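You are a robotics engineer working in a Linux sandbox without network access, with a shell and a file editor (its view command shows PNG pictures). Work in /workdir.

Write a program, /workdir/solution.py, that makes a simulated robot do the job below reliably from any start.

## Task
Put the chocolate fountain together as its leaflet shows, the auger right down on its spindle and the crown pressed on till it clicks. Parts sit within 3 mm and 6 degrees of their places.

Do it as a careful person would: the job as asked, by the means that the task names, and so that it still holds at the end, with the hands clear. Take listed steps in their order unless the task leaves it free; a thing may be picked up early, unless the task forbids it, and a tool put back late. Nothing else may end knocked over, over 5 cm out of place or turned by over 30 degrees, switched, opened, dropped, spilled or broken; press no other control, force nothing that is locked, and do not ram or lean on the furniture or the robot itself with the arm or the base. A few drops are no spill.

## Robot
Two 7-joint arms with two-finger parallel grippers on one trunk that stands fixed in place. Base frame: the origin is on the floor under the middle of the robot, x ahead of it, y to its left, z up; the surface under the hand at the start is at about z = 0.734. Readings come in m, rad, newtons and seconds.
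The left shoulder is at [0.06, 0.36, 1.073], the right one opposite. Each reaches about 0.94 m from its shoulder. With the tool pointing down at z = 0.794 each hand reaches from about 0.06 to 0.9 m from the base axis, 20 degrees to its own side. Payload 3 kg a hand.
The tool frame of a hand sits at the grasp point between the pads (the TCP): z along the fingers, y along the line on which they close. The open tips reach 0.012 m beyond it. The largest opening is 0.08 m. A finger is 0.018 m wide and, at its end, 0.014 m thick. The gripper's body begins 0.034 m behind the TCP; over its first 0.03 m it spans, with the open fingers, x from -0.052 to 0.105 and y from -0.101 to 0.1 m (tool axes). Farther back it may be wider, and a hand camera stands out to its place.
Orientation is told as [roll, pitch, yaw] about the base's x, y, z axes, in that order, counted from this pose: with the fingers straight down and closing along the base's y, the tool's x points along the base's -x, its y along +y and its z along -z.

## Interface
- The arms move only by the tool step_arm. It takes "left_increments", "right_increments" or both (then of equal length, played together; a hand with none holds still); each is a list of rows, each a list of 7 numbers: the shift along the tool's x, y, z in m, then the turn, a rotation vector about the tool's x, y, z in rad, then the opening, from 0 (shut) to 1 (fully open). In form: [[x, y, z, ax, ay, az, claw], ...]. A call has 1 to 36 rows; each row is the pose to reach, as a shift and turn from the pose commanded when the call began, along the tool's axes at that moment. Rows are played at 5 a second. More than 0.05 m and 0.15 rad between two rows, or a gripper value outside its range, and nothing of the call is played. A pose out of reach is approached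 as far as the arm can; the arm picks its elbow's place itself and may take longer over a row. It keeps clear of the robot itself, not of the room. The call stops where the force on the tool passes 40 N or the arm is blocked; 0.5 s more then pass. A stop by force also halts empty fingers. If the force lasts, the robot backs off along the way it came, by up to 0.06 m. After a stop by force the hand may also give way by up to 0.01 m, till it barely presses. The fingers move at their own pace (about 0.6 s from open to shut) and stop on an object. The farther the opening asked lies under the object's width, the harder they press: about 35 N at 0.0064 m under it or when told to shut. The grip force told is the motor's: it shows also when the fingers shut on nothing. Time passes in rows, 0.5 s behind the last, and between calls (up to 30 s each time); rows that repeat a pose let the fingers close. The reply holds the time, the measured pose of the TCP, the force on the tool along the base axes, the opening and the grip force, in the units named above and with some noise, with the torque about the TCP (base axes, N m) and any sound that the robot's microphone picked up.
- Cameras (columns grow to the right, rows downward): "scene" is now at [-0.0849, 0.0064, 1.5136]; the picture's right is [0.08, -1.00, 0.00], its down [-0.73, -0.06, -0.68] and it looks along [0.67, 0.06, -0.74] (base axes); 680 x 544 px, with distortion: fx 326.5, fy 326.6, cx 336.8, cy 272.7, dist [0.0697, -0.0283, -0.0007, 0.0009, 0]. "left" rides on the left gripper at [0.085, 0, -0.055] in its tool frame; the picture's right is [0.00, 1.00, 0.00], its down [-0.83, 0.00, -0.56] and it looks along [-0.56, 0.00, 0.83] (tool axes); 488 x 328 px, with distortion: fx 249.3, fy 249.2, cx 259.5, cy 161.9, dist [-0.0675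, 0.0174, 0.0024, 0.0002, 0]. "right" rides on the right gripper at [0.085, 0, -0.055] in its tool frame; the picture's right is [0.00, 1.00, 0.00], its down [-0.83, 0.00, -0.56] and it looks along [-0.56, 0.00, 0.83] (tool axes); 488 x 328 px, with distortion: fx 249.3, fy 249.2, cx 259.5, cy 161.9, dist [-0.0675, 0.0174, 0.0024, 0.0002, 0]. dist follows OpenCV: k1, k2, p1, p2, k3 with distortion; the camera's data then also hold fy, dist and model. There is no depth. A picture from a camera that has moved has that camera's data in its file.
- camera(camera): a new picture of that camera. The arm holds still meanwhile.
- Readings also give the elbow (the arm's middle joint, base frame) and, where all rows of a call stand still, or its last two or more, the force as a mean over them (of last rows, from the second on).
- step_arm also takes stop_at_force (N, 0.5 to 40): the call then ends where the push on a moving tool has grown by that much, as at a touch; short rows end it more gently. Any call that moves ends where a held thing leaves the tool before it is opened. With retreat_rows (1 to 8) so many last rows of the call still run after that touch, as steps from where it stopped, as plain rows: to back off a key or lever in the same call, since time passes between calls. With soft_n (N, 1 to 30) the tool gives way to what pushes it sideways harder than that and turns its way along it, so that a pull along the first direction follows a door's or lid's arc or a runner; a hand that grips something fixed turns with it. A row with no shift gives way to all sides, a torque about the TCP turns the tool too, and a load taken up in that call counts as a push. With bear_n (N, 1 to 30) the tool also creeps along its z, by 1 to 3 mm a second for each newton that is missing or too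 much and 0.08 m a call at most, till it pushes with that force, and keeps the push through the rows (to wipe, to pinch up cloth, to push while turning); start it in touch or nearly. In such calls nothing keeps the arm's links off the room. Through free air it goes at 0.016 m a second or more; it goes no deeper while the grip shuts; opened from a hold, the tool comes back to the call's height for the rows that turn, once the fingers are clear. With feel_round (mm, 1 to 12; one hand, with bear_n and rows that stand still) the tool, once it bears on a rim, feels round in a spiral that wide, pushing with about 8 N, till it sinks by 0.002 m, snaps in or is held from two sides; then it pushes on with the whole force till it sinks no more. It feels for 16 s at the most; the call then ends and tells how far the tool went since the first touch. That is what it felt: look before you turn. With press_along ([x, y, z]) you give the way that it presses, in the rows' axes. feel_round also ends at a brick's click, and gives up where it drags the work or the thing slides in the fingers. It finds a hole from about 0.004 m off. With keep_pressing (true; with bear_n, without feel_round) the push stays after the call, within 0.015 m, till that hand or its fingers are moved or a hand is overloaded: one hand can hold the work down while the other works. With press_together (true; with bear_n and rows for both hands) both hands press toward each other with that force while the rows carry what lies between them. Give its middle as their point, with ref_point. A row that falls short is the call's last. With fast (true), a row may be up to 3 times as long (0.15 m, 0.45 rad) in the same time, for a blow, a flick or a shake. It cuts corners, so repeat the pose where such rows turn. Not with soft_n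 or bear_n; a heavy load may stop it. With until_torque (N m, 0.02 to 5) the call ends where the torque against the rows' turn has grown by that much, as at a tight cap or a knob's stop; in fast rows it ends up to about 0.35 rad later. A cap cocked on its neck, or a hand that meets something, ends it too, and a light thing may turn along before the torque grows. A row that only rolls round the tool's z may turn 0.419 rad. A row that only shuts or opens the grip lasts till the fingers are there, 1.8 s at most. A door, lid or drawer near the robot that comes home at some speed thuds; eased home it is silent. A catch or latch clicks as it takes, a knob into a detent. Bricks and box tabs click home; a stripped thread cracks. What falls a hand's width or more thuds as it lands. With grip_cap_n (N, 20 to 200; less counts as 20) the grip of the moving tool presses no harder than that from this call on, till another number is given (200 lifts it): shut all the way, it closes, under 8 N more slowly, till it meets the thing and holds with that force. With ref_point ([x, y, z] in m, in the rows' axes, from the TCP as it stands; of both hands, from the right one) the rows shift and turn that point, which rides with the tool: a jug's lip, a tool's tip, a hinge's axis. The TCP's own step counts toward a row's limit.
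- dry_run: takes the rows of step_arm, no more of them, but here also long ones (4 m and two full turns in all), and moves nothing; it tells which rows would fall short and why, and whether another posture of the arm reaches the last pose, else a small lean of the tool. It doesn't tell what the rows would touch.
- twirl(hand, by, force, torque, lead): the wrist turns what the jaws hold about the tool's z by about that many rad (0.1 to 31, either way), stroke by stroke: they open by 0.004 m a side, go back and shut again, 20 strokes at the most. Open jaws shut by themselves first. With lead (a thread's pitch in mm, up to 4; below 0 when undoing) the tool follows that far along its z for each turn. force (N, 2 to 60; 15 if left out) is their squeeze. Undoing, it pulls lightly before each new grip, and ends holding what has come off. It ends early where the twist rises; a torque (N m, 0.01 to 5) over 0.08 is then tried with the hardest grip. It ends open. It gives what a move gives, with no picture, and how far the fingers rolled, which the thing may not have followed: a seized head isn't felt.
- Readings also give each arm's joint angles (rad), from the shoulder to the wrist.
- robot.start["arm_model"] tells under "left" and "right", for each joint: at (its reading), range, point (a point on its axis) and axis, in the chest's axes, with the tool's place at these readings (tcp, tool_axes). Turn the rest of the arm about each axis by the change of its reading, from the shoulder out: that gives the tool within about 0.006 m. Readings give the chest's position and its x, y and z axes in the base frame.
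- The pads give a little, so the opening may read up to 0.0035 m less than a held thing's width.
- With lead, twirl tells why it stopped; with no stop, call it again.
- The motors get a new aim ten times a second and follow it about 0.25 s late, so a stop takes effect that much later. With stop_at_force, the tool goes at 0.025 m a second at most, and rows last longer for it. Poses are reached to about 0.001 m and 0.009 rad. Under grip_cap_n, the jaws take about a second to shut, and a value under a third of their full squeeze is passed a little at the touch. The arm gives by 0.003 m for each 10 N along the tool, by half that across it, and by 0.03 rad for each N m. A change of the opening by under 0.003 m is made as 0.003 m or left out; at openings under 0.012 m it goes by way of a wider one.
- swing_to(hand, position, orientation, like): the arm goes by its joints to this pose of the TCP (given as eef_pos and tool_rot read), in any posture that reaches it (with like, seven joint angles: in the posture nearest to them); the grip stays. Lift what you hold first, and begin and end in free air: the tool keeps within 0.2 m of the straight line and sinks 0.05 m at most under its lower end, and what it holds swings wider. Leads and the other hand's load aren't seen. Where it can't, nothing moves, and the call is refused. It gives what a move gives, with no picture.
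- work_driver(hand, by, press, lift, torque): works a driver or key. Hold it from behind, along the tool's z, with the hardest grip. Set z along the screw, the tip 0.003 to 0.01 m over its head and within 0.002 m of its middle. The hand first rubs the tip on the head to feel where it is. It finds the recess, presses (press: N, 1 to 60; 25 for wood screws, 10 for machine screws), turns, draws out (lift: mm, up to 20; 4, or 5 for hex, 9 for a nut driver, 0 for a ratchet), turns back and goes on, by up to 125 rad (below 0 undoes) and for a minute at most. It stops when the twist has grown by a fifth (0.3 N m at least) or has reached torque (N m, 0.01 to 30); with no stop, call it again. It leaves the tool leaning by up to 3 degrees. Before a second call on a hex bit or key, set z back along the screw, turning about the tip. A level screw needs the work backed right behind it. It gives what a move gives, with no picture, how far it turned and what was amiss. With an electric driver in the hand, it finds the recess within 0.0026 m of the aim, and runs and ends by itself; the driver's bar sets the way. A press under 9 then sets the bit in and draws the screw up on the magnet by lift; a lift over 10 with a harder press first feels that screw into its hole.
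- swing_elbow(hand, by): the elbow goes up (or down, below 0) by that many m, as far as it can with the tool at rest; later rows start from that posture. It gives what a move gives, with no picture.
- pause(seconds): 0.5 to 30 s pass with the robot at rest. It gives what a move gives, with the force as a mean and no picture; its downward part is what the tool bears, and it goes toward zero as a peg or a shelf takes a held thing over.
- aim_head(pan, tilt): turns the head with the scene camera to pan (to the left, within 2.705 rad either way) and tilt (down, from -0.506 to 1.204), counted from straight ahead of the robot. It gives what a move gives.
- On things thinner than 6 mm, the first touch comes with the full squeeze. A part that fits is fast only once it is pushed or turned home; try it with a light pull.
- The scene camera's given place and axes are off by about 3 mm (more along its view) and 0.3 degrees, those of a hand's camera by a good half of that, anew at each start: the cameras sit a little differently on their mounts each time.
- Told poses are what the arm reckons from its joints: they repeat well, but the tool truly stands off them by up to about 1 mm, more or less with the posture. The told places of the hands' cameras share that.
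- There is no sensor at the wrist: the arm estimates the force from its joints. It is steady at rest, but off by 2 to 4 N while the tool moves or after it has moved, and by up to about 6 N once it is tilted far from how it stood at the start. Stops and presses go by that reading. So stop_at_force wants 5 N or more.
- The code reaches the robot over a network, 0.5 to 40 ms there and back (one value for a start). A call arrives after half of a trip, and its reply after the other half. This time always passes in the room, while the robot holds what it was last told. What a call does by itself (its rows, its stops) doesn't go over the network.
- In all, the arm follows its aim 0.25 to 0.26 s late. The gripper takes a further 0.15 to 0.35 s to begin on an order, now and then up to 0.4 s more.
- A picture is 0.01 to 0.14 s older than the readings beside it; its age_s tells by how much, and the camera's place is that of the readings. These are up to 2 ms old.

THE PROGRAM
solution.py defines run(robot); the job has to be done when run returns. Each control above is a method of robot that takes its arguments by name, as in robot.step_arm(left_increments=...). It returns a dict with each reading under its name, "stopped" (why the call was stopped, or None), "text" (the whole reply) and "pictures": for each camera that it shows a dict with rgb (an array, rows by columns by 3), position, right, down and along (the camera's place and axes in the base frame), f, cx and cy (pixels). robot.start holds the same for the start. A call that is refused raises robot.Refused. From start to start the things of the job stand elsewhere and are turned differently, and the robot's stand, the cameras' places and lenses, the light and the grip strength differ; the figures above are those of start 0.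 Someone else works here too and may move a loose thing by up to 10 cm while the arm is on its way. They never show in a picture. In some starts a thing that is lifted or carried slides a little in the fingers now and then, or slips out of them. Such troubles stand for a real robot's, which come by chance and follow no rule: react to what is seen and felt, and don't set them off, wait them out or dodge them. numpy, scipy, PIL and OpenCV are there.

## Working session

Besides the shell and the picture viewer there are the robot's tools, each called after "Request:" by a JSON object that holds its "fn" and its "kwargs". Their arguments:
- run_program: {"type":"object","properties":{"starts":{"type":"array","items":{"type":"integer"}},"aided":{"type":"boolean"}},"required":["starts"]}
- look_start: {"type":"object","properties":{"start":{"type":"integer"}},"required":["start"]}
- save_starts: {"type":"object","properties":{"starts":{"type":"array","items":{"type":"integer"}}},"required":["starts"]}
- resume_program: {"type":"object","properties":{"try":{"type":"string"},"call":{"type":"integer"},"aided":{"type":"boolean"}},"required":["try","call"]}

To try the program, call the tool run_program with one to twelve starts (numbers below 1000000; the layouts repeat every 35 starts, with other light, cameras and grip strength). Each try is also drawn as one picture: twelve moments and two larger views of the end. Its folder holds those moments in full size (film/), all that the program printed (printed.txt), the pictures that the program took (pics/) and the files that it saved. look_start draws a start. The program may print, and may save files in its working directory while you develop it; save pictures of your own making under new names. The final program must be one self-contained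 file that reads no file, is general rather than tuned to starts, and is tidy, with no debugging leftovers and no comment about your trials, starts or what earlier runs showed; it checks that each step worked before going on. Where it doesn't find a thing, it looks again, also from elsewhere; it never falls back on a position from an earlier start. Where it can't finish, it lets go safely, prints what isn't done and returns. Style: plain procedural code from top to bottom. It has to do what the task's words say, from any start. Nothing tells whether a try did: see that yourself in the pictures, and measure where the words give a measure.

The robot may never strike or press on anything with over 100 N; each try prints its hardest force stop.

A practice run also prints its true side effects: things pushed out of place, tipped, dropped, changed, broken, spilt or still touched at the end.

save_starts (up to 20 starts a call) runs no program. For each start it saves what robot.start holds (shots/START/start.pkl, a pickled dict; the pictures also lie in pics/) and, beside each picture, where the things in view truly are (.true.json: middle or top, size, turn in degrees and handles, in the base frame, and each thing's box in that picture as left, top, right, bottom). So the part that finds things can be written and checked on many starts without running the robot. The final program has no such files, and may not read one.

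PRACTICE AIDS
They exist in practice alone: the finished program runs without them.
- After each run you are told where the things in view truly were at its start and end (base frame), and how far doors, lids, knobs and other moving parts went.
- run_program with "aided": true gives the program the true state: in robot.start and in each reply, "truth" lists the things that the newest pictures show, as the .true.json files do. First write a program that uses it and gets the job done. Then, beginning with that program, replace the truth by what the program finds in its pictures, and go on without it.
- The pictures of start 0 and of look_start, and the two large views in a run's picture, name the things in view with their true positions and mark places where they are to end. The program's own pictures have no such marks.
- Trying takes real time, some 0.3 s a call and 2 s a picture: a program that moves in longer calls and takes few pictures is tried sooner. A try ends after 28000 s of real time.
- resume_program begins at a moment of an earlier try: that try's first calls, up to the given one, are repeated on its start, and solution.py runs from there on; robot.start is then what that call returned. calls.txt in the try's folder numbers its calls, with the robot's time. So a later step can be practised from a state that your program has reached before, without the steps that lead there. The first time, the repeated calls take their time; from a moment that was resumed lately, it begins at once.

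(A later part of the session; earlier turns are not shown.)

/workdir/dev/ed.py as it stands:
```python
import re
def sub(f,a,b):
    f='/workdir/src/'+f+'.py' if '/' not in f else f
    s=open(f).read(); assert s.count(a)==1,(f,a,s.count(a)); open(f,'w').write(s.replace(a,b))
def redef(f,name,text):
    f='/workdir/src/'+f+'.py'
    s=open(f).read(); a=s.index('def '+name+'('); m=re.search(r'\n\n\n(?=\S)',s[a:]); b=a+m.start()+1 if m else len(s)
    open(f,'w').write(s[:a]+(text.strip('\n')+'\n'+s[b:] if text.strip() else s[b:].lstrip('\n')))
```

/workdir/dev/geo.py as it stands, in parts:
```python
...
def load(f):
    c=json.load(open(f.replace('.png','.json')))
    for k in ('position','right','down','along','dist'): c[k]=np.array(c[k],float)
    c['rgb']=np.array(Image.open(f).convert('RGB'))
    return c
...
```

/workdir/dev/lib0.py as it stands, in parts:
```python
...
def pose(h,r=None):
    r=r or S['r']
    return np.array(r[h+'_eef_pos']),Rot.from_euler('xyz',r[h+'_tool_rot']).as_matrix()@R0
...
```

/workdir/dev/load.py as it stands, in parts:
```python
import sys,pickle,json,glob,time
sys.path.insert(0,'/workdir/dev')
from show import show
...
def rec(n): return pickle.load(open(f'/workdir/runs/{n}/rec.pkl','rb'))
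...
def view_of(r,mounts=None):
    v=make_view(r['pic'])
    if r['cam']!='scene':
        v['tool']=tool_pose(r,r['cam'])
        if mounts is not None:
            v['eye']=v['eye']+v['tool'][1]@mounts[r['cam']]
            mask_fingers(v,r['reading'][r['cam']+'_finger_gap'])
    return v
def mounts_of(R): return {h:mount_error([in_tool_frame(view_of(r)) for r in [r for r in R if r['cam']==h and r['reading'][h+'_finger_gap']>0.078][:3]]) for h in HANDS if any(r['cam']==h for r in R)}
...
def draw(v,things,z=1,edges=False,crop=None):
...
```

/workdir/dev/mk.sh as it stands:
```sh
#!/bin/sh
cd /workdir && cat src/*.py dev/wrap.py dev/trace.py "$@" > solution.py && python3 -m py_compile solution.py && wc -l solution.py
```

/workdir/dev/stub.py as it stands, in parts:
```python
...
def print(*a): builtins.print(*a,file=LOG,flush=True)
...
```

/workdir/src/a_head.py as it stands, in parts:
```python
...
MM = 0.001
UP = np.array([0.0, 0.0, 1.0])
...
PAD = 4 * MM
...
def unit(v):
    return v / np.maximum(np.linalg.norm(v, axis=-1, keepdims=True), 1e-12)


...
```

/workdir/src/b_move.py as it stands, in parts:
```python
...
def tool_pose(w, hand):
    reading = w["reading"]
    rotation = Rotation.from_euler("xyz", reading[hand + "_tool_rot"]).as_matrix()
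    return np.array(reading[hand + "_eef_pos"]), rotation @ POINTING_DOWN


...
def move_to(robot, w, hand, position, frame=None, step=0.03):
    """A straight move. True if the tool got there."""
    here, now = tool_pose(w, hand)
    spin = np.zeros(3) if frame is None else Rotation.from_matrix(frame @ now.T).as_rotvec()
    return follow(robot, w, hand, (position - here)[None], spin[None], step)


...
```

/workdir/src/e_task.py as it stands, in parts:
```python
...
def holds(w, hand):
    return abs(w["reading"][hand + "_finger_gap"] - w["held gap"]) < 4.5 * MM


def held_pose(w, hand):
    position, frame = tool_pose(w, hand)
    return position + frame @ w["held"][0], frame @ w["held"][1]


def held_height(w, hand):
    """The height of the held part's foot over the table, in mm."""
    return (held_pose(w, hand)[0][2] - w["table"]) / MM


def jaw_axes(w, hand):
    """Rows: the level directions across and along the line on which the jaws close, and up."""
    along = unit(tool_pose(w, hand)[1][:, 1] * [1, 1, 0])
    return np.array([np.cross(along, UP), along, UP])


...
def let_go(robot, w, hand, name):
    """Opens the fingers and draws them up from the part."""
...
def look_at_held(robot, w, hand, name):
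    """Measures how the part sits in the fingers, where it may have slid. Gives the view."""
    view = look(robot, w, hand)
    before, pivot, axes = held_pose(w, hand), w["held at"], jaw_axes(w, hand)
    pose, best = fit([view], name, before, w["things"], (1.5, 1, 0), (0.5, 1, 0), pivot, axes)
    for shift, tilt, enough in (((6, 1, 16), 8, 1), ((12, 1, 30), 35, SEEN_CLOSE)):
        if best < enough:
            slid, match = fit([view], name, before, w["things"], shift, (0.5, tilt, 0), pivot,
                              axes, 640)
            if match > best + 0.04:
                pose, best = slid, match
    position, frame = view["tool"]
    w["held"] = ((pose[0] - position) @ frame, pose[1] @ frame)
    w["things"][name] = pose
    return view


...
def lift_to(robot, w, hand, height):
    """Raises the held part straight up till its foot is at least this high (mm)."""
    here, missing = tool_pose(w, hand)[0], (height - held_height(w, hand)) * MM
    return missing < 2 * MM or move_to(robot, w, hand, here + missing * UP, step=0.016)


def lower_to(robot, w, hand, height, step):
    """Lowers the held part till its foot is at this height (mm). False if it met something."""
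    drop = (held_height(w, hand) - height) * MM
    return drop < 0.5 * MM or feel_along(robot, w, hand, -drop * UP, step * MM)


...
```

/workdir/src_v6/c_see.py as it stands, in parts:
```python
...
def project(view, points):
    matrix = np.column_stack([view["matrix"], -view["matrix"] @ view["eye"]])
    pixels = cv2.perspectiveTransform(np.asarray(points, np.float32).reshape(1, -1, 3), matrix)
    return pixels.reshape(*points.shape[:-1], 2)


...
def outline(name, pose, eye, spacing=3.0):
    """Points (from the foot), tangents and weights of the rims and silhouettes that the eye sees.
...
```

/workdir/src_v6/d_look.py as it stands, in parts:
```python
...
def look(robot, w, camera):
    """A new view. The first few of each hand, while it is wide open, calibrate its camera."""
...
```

```bash
cd /workdir && cat src/c_see.py | sed -n 1,260p; grep -c '!slide_on' runs/0[2345]*/log.txt | grep -v ':0' | tr '\n' ' '
```

```text
# ---------------------------------------------------------------- pictures and outlines

def edge_field(image):
    """Twice the angle of each edge's normal, as a vector that is about 1 long on the crest of
    any clear edge, however bright or dull the picture is."""
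    across, down = (np.atleast_3d(cv2.Scharr(image, -1, *way)) for way in ((1, 0), (0, 1)))
    power = (across ** 2 + down ** 2).sum(2)
    crest = cv2.GaussianBlur(cv2.dilate(power, np.ones((7, 7), np.uint8)), (0, 0), 1.0)
    grain = 12 * float(np.percentile(power[::4, ::4], 35)) + 1e-9
    field = np.dstack([(across ** 2 - down ** 2).sum(2), (2 * across * down).sum(2)])
    return field / (crest + grain)[..., None]


def make_view(picture):
    """An undistorted, enlarged picture with its camera, its edges and its edges of colour."""
    lens = np.array([[picture["f"], 0, picture["cx"]], [0, picture["fy"], picture["cy"]],
                     [0, 0, 1]])
    zoomed = np.diag([ZOOM, ZOOM, 1]) @ lens
    size = tuple(ZOOM * n for n in picture["rgb"].shape[1::-1])
    maps = cv2.initUndistortRectifyMap(lens, np.array(picture["dist"]), None, zoomed, size,
                                       cv2.CV_32FC1)
    rgb = cv2.remap(picture["rgb"].astype(np.float32), *maps, cv2.INTER_CUBIC,
                    borderMode=cv2.BORDER_REPLICATE)
    rgb = cv2.GaussianBlur(rgb, (0, 0), 0.6 * ZOOM)
    warmth = cv2.GaussianBlur(np.log((rgb[..., 0] + 40) / (rgb[..., 2] + 40)), (0, 0), 0.7 * ZOOM)
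    edges = edge_field(rgb)
    axes = np.array([picture[key] for key in ("right", "down", "along")])
    return dict(rgb=rgb, edges=edges, tints=0.4 * edges + 0.8 * edge_field(warmth),
                eye=np.array(picture["position"]), matrix=zoomed @ axes,
                free=np.ones(size[::-1], np.float32))


def project(view, points):
    matrix = np.column_stack([view["matrix"], -view["matrix"] @ view["eye"]])
    pixels = cv2.perspectiveTransform(np.asarray(points, np.float32).reshape(1, -1, 3), matrix)
    return pixels.reshape(*points.shape[:-1], 2)


def sample(view, layer, points):
    """The layer's values where (rows of) points show; 0 outside the picture."""
    pixels = project(view, points).reshape(-1, points.shape[-2], 2)
    values = cv2.remap(view[layer], pixels, None, cv2.INTER_LINEAR)
    return values.reshape(points.shape[:-1] + view[layer].shape[2:])


def expected_edges(view, points, tangents, weights):
    """What the edge field holds at points that lie on edges along these tangents, weighted."""
    u, v = unit(project(view, points + 0.5 * MM * tangents) - project(view, points)).T
    return (np.column_stack([v * v - u * u, -2 * u * v]) * weights[:, None]).astype(np.float32)


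def agreement(view, layer, rows, expected):
    """How well each row of points lies on the edges expected."""
    return sample(view, layer, rows).reshape(len(rows), -1) @ expected.ravel()


def climb(score, spread, count=400, rounds=9):
    """The parameters within about `spread` of zero that score best, and their score."""
    chance = np.random.default_rng(0)
    spread = np.array(spread, float)
    tried = np.vstack([0 * spread, chance.uniform(-1, 1, (4 * count, len(spread))) * spread])
    for _ in range(rounds):
        scores = np.concatenate([score(tried[k:k + 1000]) for k in range(0, len(tried), 1000)])
        best = tried[np.argsort(-scores)[:count // 16]]
        steps = chance.normal(size=(count, len(best))) @ (best - best.mean(0)) / len(best) ** 0.5
        starts = best[(chance.random(count) ** 2 * len(best)).astype(int)]
        tried = np.vstack([best, starts + steps * chance.random((count, 1))])
    return best[0], float(scores.max())


def along_lines(corners, count):
    """Points and tangents on the middle stretches of a chain of straight edges."""
    points = np.linspace(corners[:-1], corners[1:], count + 4, axis=-2)[..., 2:-2, :]
    tangents = np.broadcast_to(unit(np.diff(corners, axis=0))[..., None, :], points.shape)
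    return points.reshape(-1, 3), tangents.reshape(-1, 3)


def in_tool_frame(view):
    """A hand's view as seen from its tool, where whatever the hand holds stays put."""
    position, frame = view["tool"]
    return dict(view, eye=(view["eye"] - position) @ frame, matrix=view["matrix"] @ frame)


def mount_error(views):
    """How far a hand's camera sits from its told place, by where it sees the open pads."""
    edges = (np.array(PAD_EDGES) * MM + [0, FULL_GAP / 2, 0])
    points, tangents = np.hstack([along_lines(edges * [1, side, 1], 7) for side in (-1, 1)])
    expected = expected_edges(views[0], points, tangents, np.ones(len(points)) / len(points))

    def score(errors):
        seen = (points - errors[:, None, :3]) @ turn(errors[:, 3:] * unit(views[0]["eye"]))
        return np.mean([agreement(view, "edges", seen, expected) for view in views], 0)

    error, match = climb(score, [7 * MM, 6 * MM, 7 * MM, 0.01], 800)
    return error[:3] * (match > 0.5)


def mask_fingers(view, gap):
    position, frame = view["tool"]
    for side in (-1, 1):
        for piece in FINGER_PIECES:
            corners = [(x, side * (gap / MM / 2 + y), z) for y, z in piece for x in (-11, 11)]
            pixels = project(view, position + np.array(corners) * MM @ frame.T)
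            cv2.fillConvexPoly(view["free"], cv2.convexHull(pixels.astype(np.int32)), 0)


def hidden_by(name, pose, points, eye):
    """Which of the points a thing hides from the eye."""
    frame = axis_frame(pose[1])
    start, ray = (points - pose[0]) @ frame / MM, unit(eye - points) @ frame
    r, z = np.array(PROFILES[name], float)[:, :2].T
    wider, higher = np.diff(r), np.diff(z) + 1e-3
    at_start = r[:-1] + (start[:, 2:] - z[:-1]) * wider / higher
    growth = ray[:, 2:] * wider / higher
    a = (ray[:, :2] ** 2).sum(1)[:, None] - growth ** 2
    b = (ray[:, :2] * start[:, :2]).sum(1)[:, None] - at_start * growth
    c = (start[:, :2] ** 2).sum(1)[:, None] - at_start ** 2
    with np.errstate(invalid="ignore", divide="ignore"):
        far = (-b + np.multiply.outer([-1, 1], np.sqrt(b * b - a * c))) / a
        share = (start[:, 2:] + far * ray[:, 2:] - z[:-1]) / higher
        return ((far > 1.0) & (share >= 0) & (share <= 1)).any((0, 2))


def outline(name, pose, eye, spacing=3.0):
    """Points (from the foot), tangents and weights of the rims and silhouettes that the eye sees.

    The weights add up to 1, or to less where a long thing is seen from its end.
    """
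    frame = axis_frame(pose[1])
    x, y, height = (eye - pose[0]) @ frame / MM
    profile = np.array(PROFILES[name], float)
    marks = [(r, z, a, 0, 0, weight) for r, z, weight in profile[profile[:, 2] > 0]
             for a in np.linspace(0, 2 * np.pi, int(25 * r ** 0.5 / spacing), endpoint=False)]
    for first, second in zip(profile[:-1, :2], profile[1:, :2]):
        wider, higher = second - first
        reach = first[0] * higher + (height - first[1]) * wider
        if abs(reach) < abs(higher) * np.hypot(x, y):
            angle = np.arccos(reach / higher / np.hypot(x, y))
            count = int(np.hypot(wider, higher) / spacing + 0.7)
            marks += [(*(first + (k + 0.5) / count * (second - first)),
                       np.arctan2(y, x) + side * angle, wider, higher, 1)
                      for k in range(count) for side in (-1, 1)]
    r, z, angle, wider, higher, weights = np.array(marks).T[..., None]
    outward = np.hstack([np.cos(angle), np.sin(angle), 0 * angle]) @ frame.T
    points = (r * outward + z * pose[1]) * MM
    rays = unit(eye - pose[0] - points)
    tangents = unit(np.where(higher == 0, np.cross(outward, pose[1]),
                             wider * outward + higher * pose[1]))
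    weights = weights[:, 0] * np.linalg.norm(np.cross(rays, tangents), axis=1)
    facing, on_step = 3 * rays @ pose[1], (name == "column") & np.isin(z[:, 0], COLUMN_STEPS)
    clarity = np.where(on_step, np.clip(facing, 0, 1), np.clip(np.abs(facing), 0.3, 1))
    weights *= np.where(higher[:, 0] == 0, clarity, 1)
    seen = ~hidden_by(name, pose, pose[0] + points, eye)
    whole = max(weights[seen].sum(), 1.8 * np.ptp(profile[:, 1]) / spacing)
    return points[seen], tangents[seen], weights[seen] / whole


def visible_outline(view, name, pose, others):
    """The outline without what fingers, other things or the picture's frame hide."""
    points, tangents, weights = outline(name, pose, view["eye"])
    places = pose[0] + points
    weights = weights * sample(view, "free", places)
    weights[(places - view["eye"]) @ view["matrix"][2] < 0.02] = 0
    for other, place in others.items():
        if other != name and weights.any():
            weights[hidden_by(other, place, places, view["eye"])] = 0
    seen = weights > 0
    return points[seen], expected_edges(view, places, tangents, weights)[seen], weights.sum()


def layer_for(name):
    return "tints" if name == "auger" else "edges"


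def fit(views, name, pose, others, shift, tilt=(0, 0, 0), pivot=0.0, axes=np.eye(3), count=240,
        least=0.05):
    """The pose near the given one that matches the views best, and how well it does (0 to 1).

    shift (mm) and tilt (degrees) bound the search along and about the three axes; the thing
    tilts about the point `pivot` up its own axis. The match suffers where the views together
    show less than the share `least` of an outline.
    """
    bounds = np.concatenate([np.multiply(shift, MM), np.radians(tilt)])
    for spread in (bounds, np.minimum(bounds, [1.5 * MM] * 3 + [0.02] * 3)):
        outlines = [(view, *visible_outline(view, name, pose, others)) for view in views]
        total = sum(share for *_, share in outlines)
        if total < 0.05:
            return pose, 0.0
        lever = pivot * pose[1]

        def score(changes):
            middles = pose[0] + lever + changes[:, None, :3] @ axes
            turned = turn(-changes[:, 3:] @ axes)
            match = sum(agreement(view, layer_for(name), middles + (points - lever) @ turned, edges)
                        for view, points, edges, share in outlines if share)
            return match / max(total, least) - 0.015 * ((changes / (bounds + 1e-9)) ** 2).sum(1)

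        change, match = climb(score, spread, count, 7)
        axis = turn(change[3:] @ axes) @ pose[1]
        pose = (pose[0] + lever + change[:3] @ axes - pivot * axis, axis)
    return pose, match


def fit_fallen(views, name, pose, others, least, slope=0):
    """A wide and thorough fit, since shadow and highlights resemble a lying part's outline.

    With a slope (degrees), one end is first raised as if it lay on something.
    """
    half, loose = half_height(name), 4 if slope else 1
    axis = turn(np.radians(slope) * axis_frame(pose[1])[:, 1]) @ pose[1]
    foot = pose[0] + half * (pose[1] - axis + abs(axis[2] - pose[1][2]) * UP)
    return fit(views, name, (foot, axis), others, (2 * loose, 22, 30), (3, loose, 0), half,
               axis_frame(axis).T, 4000, least)


def best_of(found):
    return max(found, key=lambda pose_and_match: pose_and_match[1])


def fountain_heights(w):
    """The height of the fountain's top as it stands, for each mm out from its axis."""
    heights = np.full(400, w["table"])
    for name in ["base"] + w["done"]:
        r, z = along_polygon(np.array(PROFILES[name])[:, :2], 0.5).T
        np.maximum.at(heights, r.astype(int), w["things"][name][0][2] + z * MM)
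    return heights


def resting_feet(w, name, axis, places, ground):
    """The part's foot with its middle over each place: on the free table, or on a given ground."""
    skin, lever = surface_points(name, axis), half_height(name) * axis
    feet = (places - lever) * [1, 1, 0] + (w["table"] - skin[:, 2].min()) * UP
    if ground is None:
        return feet[room_round(w, name, feet + lever - abs(lever[2]) * UP) > 10 * MM]
    offsets = (feet - w["things"]["base"][0]) @ [1, 1j, 0]
    near = np.abs(offsets + lever @ [1, 1j, 0]) < 0.09 + half_height(name) / 2
    radii = np.abs(offsets[near, None] + skin[::3] @ [1, 1j, 0]) / MM
    heights = (ground[radii.astype(int)] - skin[::3, 2]).max(1)
    return np.column_stack([feet[near, :2], heights])


def likely_poses(w, views, name, axes, middle, radius, step, ground):
    """The poses that match best on a coarse grid round a place, with these axes."""
    blur = 1.2 if len(axes) == 1 else 2.2
    soft = [dict(view, soft=cv2.GaussianBlur(view[layer_for(name)], (0, 0), blur)
                 * view["free"][..., None]) for view in views]
    tile = np.mgrid[-20:20, -20:20, :1].reshape(3, -1).T * step
    count = int(np.ceil(radius / (40 * step) - 0.5))
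    corners = np.mgrid[-count:count + 1, -count:count + 1, :1].reshape(3, -1).T * 40 * step
    peaks = []
    for corner in corners[np.linalg.norm(corners, axis=1) < radius + 20 * step]:
        for axis in axes:
            feet = resting_feet(w, name, axis, middle + corner + tile, ground)
            if len(feet):
                match, seen, foot = 0, 1.0, np.median(feet, 0)
                for view in soft:
                    points, tangents, weights = outline(name, (foot, axis), view["eye"], 6.0)
                    rows = np.float32(feet)[:, None] + np.float32(points)
runs/021_start75/log.txt:2 runs/021_start78/log.txt:2 runs/024_start9/log.txt:1 runs/025_start12/log.txt:2 runs/025_start26/log.txt:2 runs/025_start4/log.txt:1 runs/055_start181/log.txt:5 
```

```bash
cd /workdir && cat dev/show.py; cat > dev/t181.py <<'E'
from load import *
R=rec('055_start181'); M=mounts_of(R); print({h:m*1000 for h,m in M.items()})
ims=[]
for k,c in ((9,(720.1,36.7,868.8)),(12,(720.1,36.7,868.8)),(13,(720.1,36.7,868.8)),(23,(719.9,36.8,868.8))):
    v=view_of(R[k],M); pose=(np.array(c)*MM-.07*UP,UP)
    ims.append(draw(v,[('column',pose)],crop=520))
v=view_of(R[12],M); ims.append(draw(v,[('auger',(np.array([685,37.7,1047.5-85])*MM,UP))],crop=520))
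ims.append(cv2.resize(R[13]['pic']['rgb'][:,80:408],(520,520)))
cv2.imwrite('/tmp/v.png',np.vstack([np.hstack(ims[:3]),np.hstack(ims[3:])])[...,::-1])
E
python3 dev/t181.py; awk '/PLAN assemble column/,/assemble column True/' runs/055_start181/log.txt | cut -c1-150; head -30 runs/055_start181/log.txt | grep -E "fit|search" | tail -7; grep -h "see_tower column (" runs/055_start1[45]*/log.txt
```

```text
import sys,pickle,numpy as np
from PIL import Image, ImageDraw
def show(items,out,cols,scale=1):
    ims=[]
    for rgb,label,rot in items:
        im=Image.fromarray(np.ascontiguousarray(rgb))
        if rot: im=im.rotate(180)
        im=im.resize((int(im.width*scale),int(im.height*scale)),Image.LANCZOS)
        ImageDraw.Draw(im).text((3,3),label,fill=(255,255,0))
        ims.append(im)
    w=max(i.width for i in ims);h=max(i.height for i in ims)
    M=Image.new('RGB',(w*cols,h*((len(ims)+cols-1)//cols)))
    for k,im in enumerate(ims): M.paste(im,(k%cols*w,k//cols*h))
    M.save(out)
if __name__=='__main__':
    R=pickle.load(open(f'runs/{sys.argv[1]}/rec.pkl','rb'))
    tags=sys.argv[2].split(',')
    show([(r['pic']['rgb'],f"{i} {r['tag']} {r['name']} {r['cam']}",r['cam']!='scene') for i,r in enumerate(R) if r['tag'] in tags],'/tmp/a.png',int(sys.argv[3]),float(sys.argv[4]))
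{'left': array([ 0.67, -0.45, -1.86])}
PLAN assemble column left grip 118 lean 0 cost 0.1 [ 0.1  0.5 -0.   1.4  0.   1.3 -1.5] t 14.3
   pic 4 left reach_for
    fit reach_for column [7 7 5] m 0.52 d [-1.6  0.6  0.2] tilt 0.0 at [752.2 315.  802.8]
    fit reach_for column [2 2 2] m 0.52 d [ 0. -0. -0.] tilt 0.0 at [752.2 315.  802.8]
   pic 5 left reach_for
    fit reach_for column [3 3 3] m 0.50 d [ 0.3 -0.3 -0.1] tilt 0.0 at [752.5 314.7 802.7]
    fit reach_for column [2 2 2] m 0.49 d [-0.1  0.2  0.1] tilt 0.0 at [752.4 314.8 802.8]
  reach_for column True
  take column True gap 0.0313 table err 0.0
  carry column True h 121.6 F [2.3, -0.1, -2.1] gap 0.0313
   pic 6 left look_at_held
    fit look_at_held column (1.5, 1, 0) m 0.50 d [-0.1 -0.2 -0. ] tilt 0.4 at [721.   35.3 924.4]
    fit look_at_held column (6, 1, 16) m 0.50 d [-0.1 -0.2 -0.1] tilt 0.4 at [721.   35.2 924.2]
   pic 7 left look_at_held
    fit look_at_held column (1.5, 1, 0) m 0.49 d [0.4 0.4 0. ] tilt 0.4 at [721.6  36.6 893.9]
    fit look_at_held column (6, 1, 16) m 0.50 d [ 0.4  0.6 -0. ] tilt 0.5 at [721.6  36.7 893.9]
    fit see_tower base (4, 4, 0) m 0.51 d [-1.1  0.3  0. ] tilt 0.0 at [720.3  36.4 782.3]
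  line_up column True h 92.5 F [1.9, -1.2, -1.9] gap 0.0313
   pic 8 left look_at_held
    fit look_at_held column (1.5, 1, 0) m 0.51 d [-0.1 -0.2  0. ] tilt 0.5 at [720.7  36.  869.1]
    fit look_at_held column (6, 1, 16) m 0.50 d [-0.1 -0.2 -0. ] tilt 0.5 at [720.7  36.  869. ]
  slide_on column True h 66.3 F [-0.7, 0.8, 3.2] gap 0.0313
  put_on column True
   pic 9 left seen_on
    on_tower column m 0.56 h 66.0 tilt 0.0 at [720.4  36.5 868.8]
  seen_on column True h 113.9 F [1.7, -0.8, -1.4] gap 0.08
  assemble column True
    fit survey base (2, 2, 5) m 0.46 d [-0.1  0.3 -1.4] tilt 0.0 at [721.4  36.1 782.1]
    search large tier x1 m 0.51 tilt 0.0 at [902.2 138.8 751.6]
    search small tier x1 m 0.47 tilt 0.0 at [524.4 -51.9 749.6]
    search column x1 m 0.41 tilt 0.0 at [753.8 314.4 802.6]
    search stand x1 m 0.47 tilt 0.0 at [557.1  96.9 755.1]
    search crown x1 m 0.35 tilt 0.0 at [ 612.6 -103.7  743.6]
    fit reach_for column [7 7 5] m 0.52 d [-1.6  0.6  0.2] tilt 0.0 at [752.2 315.  802.8]
    fit see_tower column (4, 4, 0) m 0.41 d [0.3 0.5 0. ] tilt 0.0 at [722.7 204.8 869.7]
    fit see_tower column (4, 4, 0) m 0.39 d [ 1.8 -0.2  0. ] tilt 0.0 at [706.   83.7 862.9]
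    fit see_tower column (4, 4, 0) m 0.38 d [ 0.1 -0.7  0. ] tilt 0.0 at [719.7  33.6 862.5]
    fit see_tower column (4, 4, 0) m 0.36 d [1.2 1.2 0. ] tilt 0.6 at [509.5  98.1 863.2]
    fit see_tower column (4, 4, 0) m 0.45 d [0.2 0.1 0. ] tilt 0.0 at [ 681.7 -107.2  874.8]
```

View /tmp/v.png

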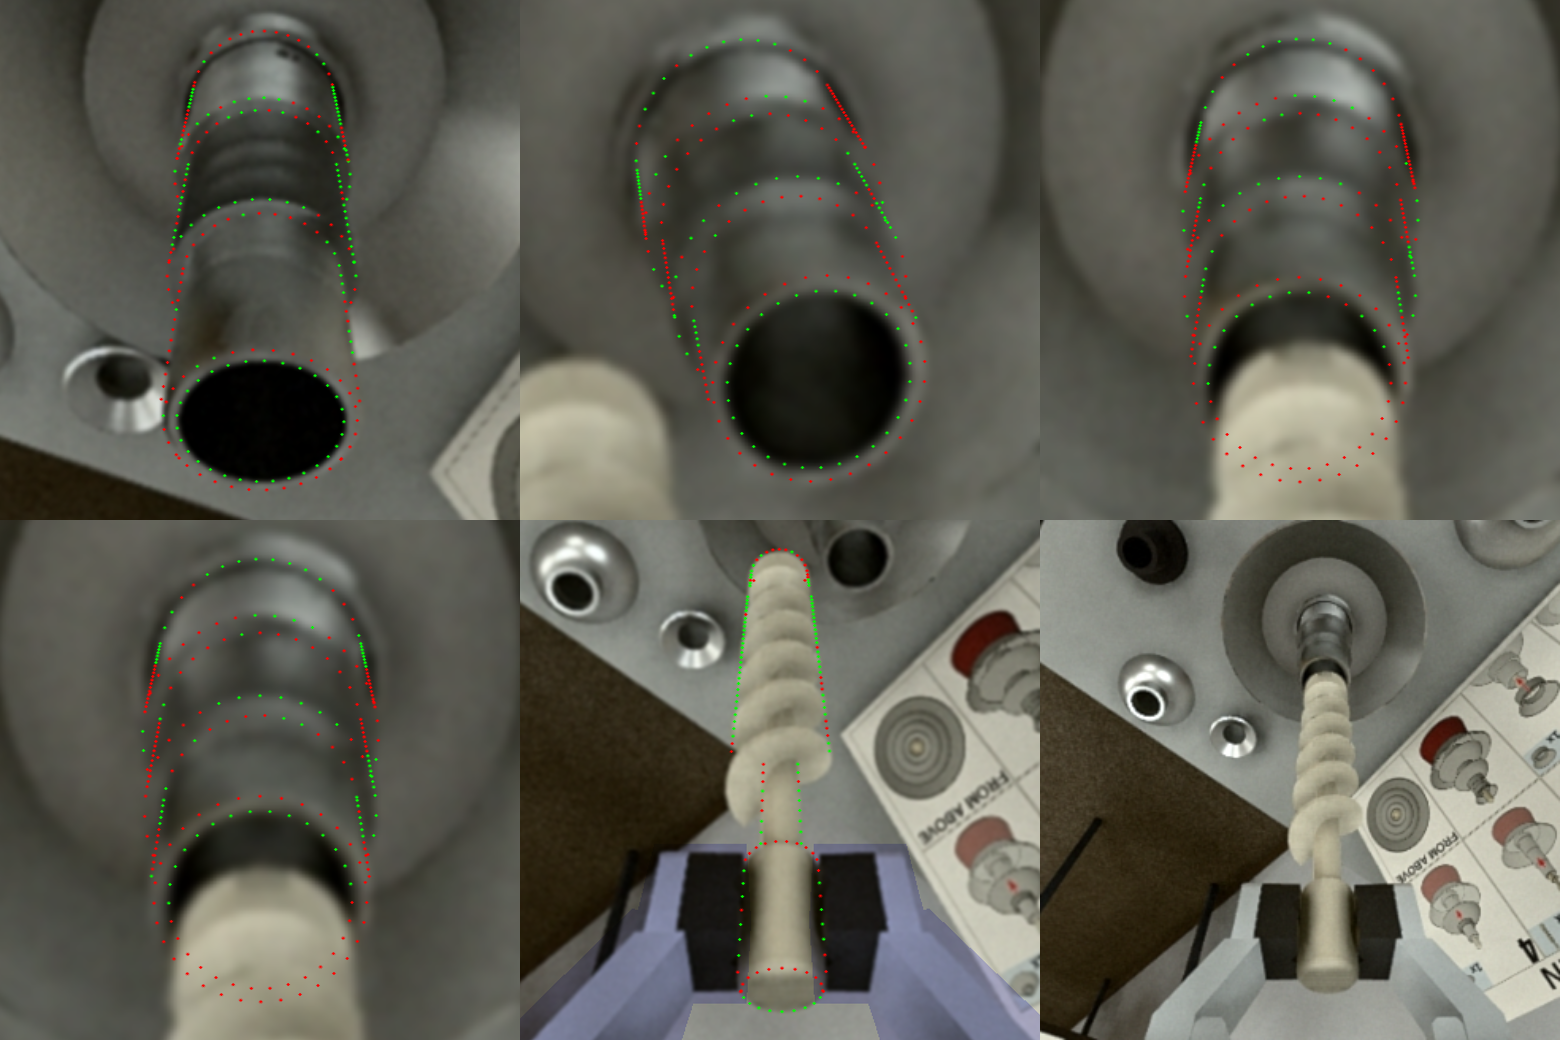

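```bash
cd /workdir && grep '!slide_on' runs/0[234]*/log.txt | cut -c1-80; ls runs/*/rec.pkl | wc -l; cat > dev/t181b.py <<'E'
from load import *
import load
ims=[]
def held_fit(R,M,k):
    v=view_of(R[k],M); P,F=v['tool']; h=R[k]['cam']
    w={'reading':R[k]['reading'],'held at':0.156,'things':{}}
    ax=UP@F; ax=unit(ax*[1,0,1]); w['held']=(PAD*UP-0.156*ax,ax)
    load.look=lambda *a:v
    b=held_pose(w,h); look_at_held(None,w,h,'auger'); return v,w['things']['auger'],b,jaw_axes(w,h)
def foot_pic(v,pose,layer=None,s=300):
    c=project(v,(pose[0]+.008*UP)[None])[0]; z=s/90; o=c-45
    im=np.clip(v['rgb'],0,255) if layer is None else (np.clip(np.linalg.norm(v[layer],axis=2),0,1)*255)[...,None].repeat(3,2)
    im=cv2.warpAffine(im.astype(np.uint8),np.array([[z,0,-o[0]*z],[0,z,-o[1]*z]]),(s,s),flags=cv2.INTER_CUBIC)
    P,T,W=outline('auger',pose,v['eye'])
    for q in project(v,pose[0]+P): cv2.circle(im,tuple(((q-o)*z*16).astype(int)),14,(255,0,0),-1,cv2.LINE_AA,4)
    return im
if __name__=='__main__':
    R=rec('055_start181'); M=mounts_of(R)
    for k in (12,14,16,22):
        v,p,b,A=held_fit(R,M,k); print(A@(p[0]-b[0])/MM)
        ims.append(np.vstack([foot_pic(v,p,l,380) for l in (None,'edges','tints')]))
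    cv2.imwrite('/tmp/v.png',np.hstack(ims)[...,::-1])
E
python3 dev/t181b.py
```

```text
runs/021_start75/log.txt:  !slide_on auger False h 207.0 F [-0.9, 0.3, 1.3] gap 
runs/021_start75/log.txt:  !slide_on auger False h 206.9 F [-0.8, 0.0, 3.1] gap 
runs/021_start78/log.txt:  !slide_on auger False h 207.0 F [0.9, 0.2, 1.3] gap 0
runs/021_start78/log.txt:  !slide_on auger False h 207.0 F [0.9, 1.0, 0.9] gap 0
runs/024_start9/log.txt:  !slide_on auger False h 205.9 F [0.1, 2.3, 1.8] gap 0.
runs/025_start12/log.txt:  !slide_on auger False h 205.8 F [-1.2, -1.2, 2.3] gap
runs/025_start12/log.txt:  !slide_on auger False h 205.9 F [-1.5, 0.9, 2.1] gap 
runs/025_start26/log.txt:  !slide_on auger False h 205.0 F [0.8, 1.3, 1.1] gap 0
runs/025_start26/log.txt:  !slide_on auger False h 205.1 F [0.7, 0.3, 1.3] gap 0
runs/025_start4/log.txt:  !slide_on large tier False h 141.9 F [0.3, 2.7, -2.0] 
204
[-1.25 -0.14  0.01]
[-0.09 -0.31  0.  ]
[-2.05 -0.47  0.01]
[ 0.18 -0.16  0.  ]
```

View /tmp/v.png

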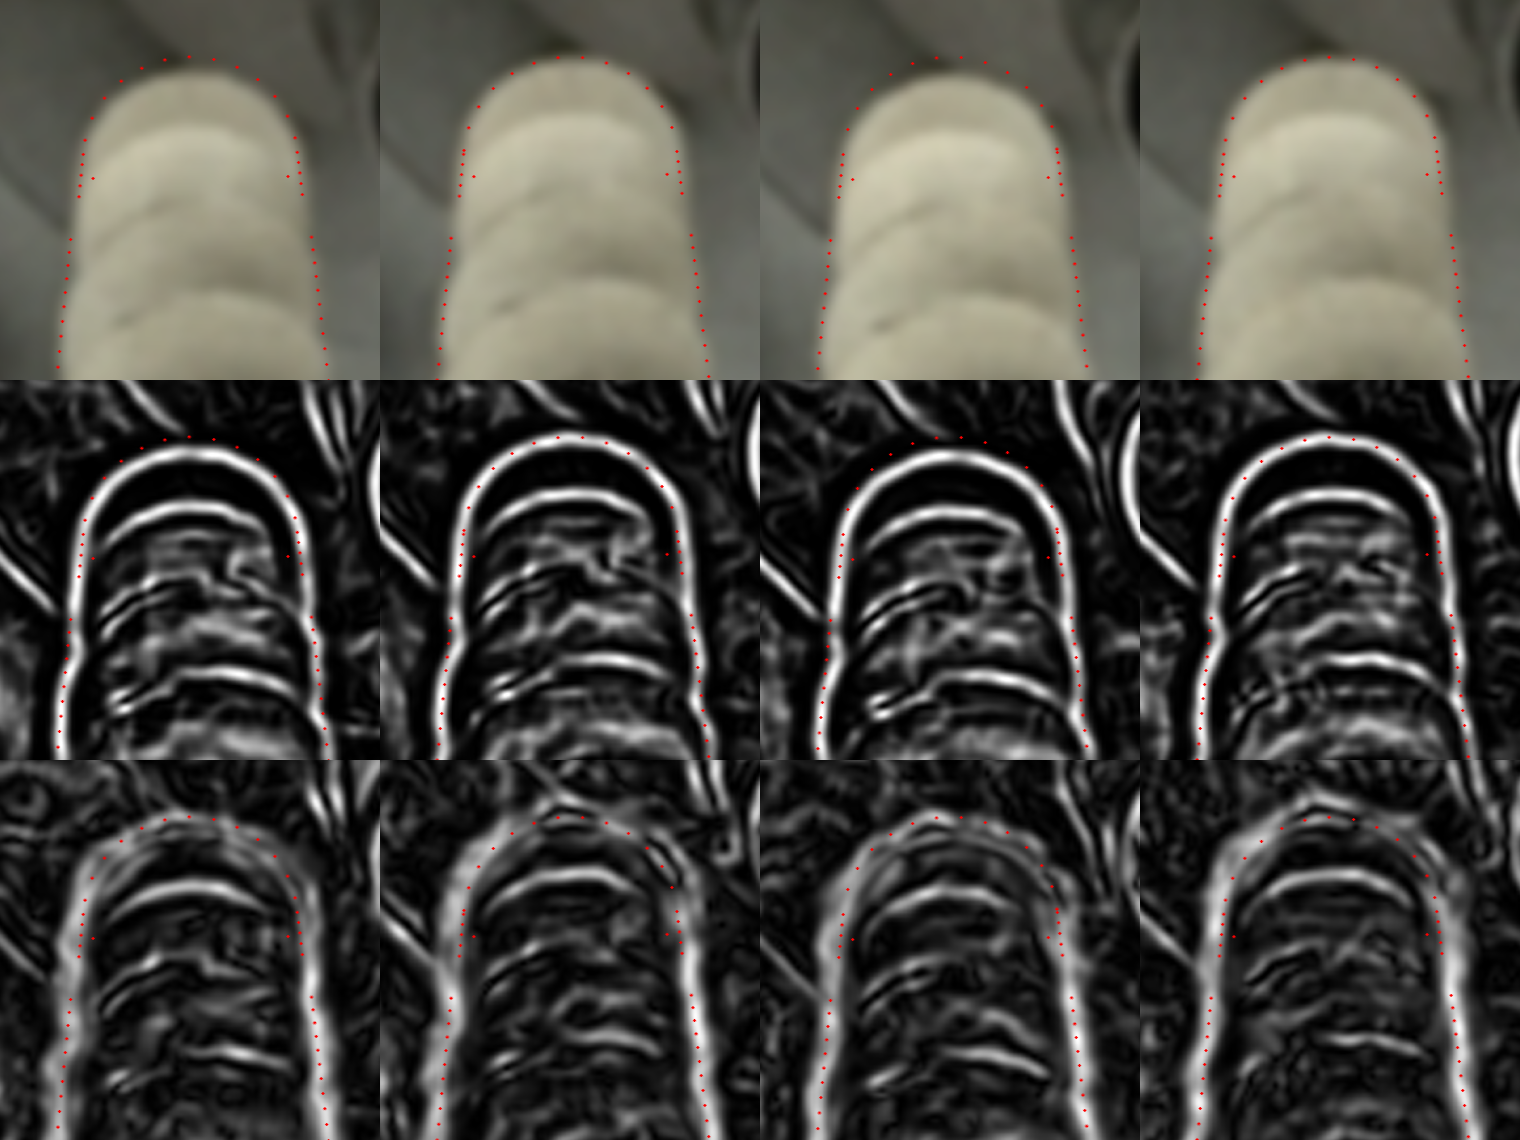

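```bash
cd /workdir && cat > dev/t181c.py <<'E'
from t181b import *
seen={}
for f in sorted(glob.glob('runs/*/rec.pkl'))[::-1]:
    r=f.split('/')[1]; s=r.split('start')[-1]
    if s in seen or int(r[:3])<19 or int(s)%2!=int(sys.argv[1]): continue
    try: R=rec(r)
    except Exception: continue
    ks=[k for k,x in enumerate(R[:-1]) if x['tag']=='look_at_held' and x['name']=='auger' and R[k+1]['tag']=='line_up']
    if not ks or R[0]['cam']!='scene': continue
    M=mounts_of(R); seen[s]=(r,M,[R[ks[0]],R[ks[0]+1]])
pickle.dump(seen,open(f'/tmp/aug{sys.argv[1]}.pkl','wb')); print(len(seen))
E
cat > dev/t181d.py <<'E'
from t181b import *
D={**pickle.load(open('/tmp/aug0.pkl','rb')),**pickle.load(open('/tmp/aug1.pkl','rb'))}
out=[];ims=[]
for s,(r,M,R) in sorted(D.items()):
    o=[];ps=[]
    for L in ('tints','edges'):
        load.layer_for=lambda n:L
        v,p,b,A=held_fit(R,M,0); o.append(A@(p[0]-b[0])/MM); ps.append(p)
    out.append(o)
    if np.linalg.norm(o[0]-o[1])>0.6 or np.linalg.norm(o[1])>1.5:
        print(r,o[0],o[1]); ims.append(np.vstack([foot_pic(v,p,None,200) for p in ps]))
out=np.array(out); ok=np.abs(out).max((1,2))<3; print(len(out),ok.sum(),out[ok].mean(0),out[ok].std(0))
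while len(ims)%8: ims.append(0*ims[0])
cv2.imwrite('/tmp/v.png',np.vstack([np.hstack(ims[k:k+8]) for k in range(0,len(ims),8)])[...,::-1])
E
export OMP_NUM_THREADS=1; (python3 dev/t181c.py 0 & python3 dev/t181c.py 1; wait); python3 dev/t181d.py
```

```text
22
26
037_start12 [ 0.87 -0.77  0.  ] [ 1.34 -0.86  0.  ]
037_start14 [-0.71 -0.65  0.01] [ 0.25 -1.01  0.  ]
055_start143 [ 1.35 -0.24  0.01] [ 1.84 -0.35  0.01]
037_start15 [-0.29  0.51  0.  ] [0.44 0.72 0.01]
037_start17 [ 0.69 -0.09  0.  ] [ 1.48 -0.07  0.  ]
037_start18 [-1.12  0.24  0.  ] [-0.35  0.23  0.  ]
055_start181 [-1.25 -0.14  0.01] [0.26 0.05 0.  ]
037_start21 [0.56 0.01 0.  ] [1.58 0.03 0.  ]
037_start22 [-1.88 -0.4   0.01] [-1.52 -0.48  0.  ]
025_start26 [ 0.33 -0.43  0.  ] [ 1.32 -0.41  0.  ]
025_start64 [-1.  -1.3  0. ] [-0.7  -1.57  0.01]
046_start78 [0.35 0.26 0.  ] [0.98 0.25 0.  ]
019_start8 [-0.58 -0.81  0.01] [ 0.09 -0.67  0.01]
046_start88 [-0.26 -0.51  0.  ] [ 1.03 -0.88  0.  ]
48 48 [[-0.2  -0.28  0.  ]
 [ 0.23 -0.31  0.  ]] [[0.74 0.44 0.  ]
 [0.78 0.47 0.  ]]
```

View /tmp/v.png

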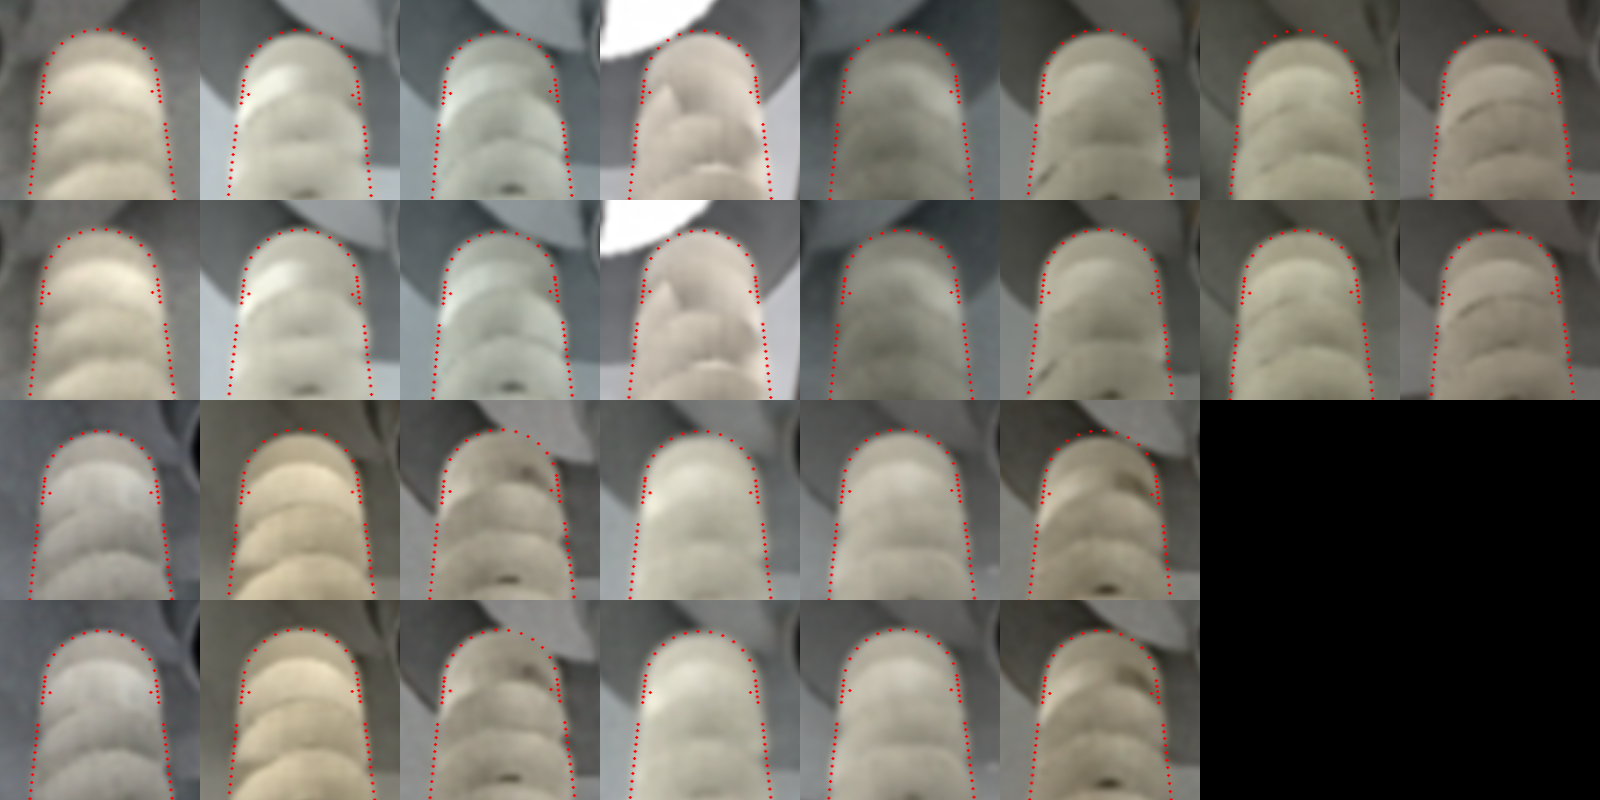

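```bash
cd /workdir && cat > /tmp/e2.py <<'E'
import sys; sys.path.insert(0,'/workdir/dev')
from ed import *
sub('e_task','''    """Measures how the part sits in the fingers, where it may have slid. Gives the view."""
    view = look(robot, w, hand)
''','''    """Measures how the part sits in the fingers, where it may have slid. Gives the view.

    Edges of colour are too blurred for this, so the plain ones stand in for them.
    """
    view = look(robot, w, hand)
    view["tints"] = view["edges"]
''')
E
python3 /tmp/e2.py; cat > dev/probe.py <<'E'
class _Done(Exception): pass
_so=slide_on
def slide_on(robot,w,hand,name):
    if name!='auger': return _so(robot,w,hand,name)
    A=jaw_axes(w,hand); P0=tool_pose(w,hand)[0]-(held_height(w,hand)-210)*MM*UP; mid=np.zeros(2); out=[]
    def ok(o):
        move_to(robot,w,hand,P0+o*MM@A[:2]); real=A[:2]@(tool_pose(w,hand)[0]-P0)/MM
        r=lower_to(robot,w,hand,201,2); F=w['reading'][hand+'_force']; lift_to(robot,w,hand,210); return r,real
    for ax in (0,1):
        ends=[]
        for s in (-1,1):
            for d in np.arange(0.8,4,0.4):
                o=mid.copy(); o[ax]=s*d; r,real=ok(o)
                if not r: break
            ends.append(real[ax]-s*.2)
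        mid[ax]=np.mean(ends); out.append(np.round(ends,1).tolist())
    print('window across/along',out,'middle',mid,'holds',holds(w,hand)); move_to(robot,w,hand,P0+mid*MM@A[:2]); _so(robot,w,hand,name); let_go(robot,w,hand,name); raise _Done
_r2=run
def run(robot):
    try: _r2(robot)
    except _Done: pass
E
sh dev/mk.sh dev/probe.py
```

```text
1793 solution.py
```

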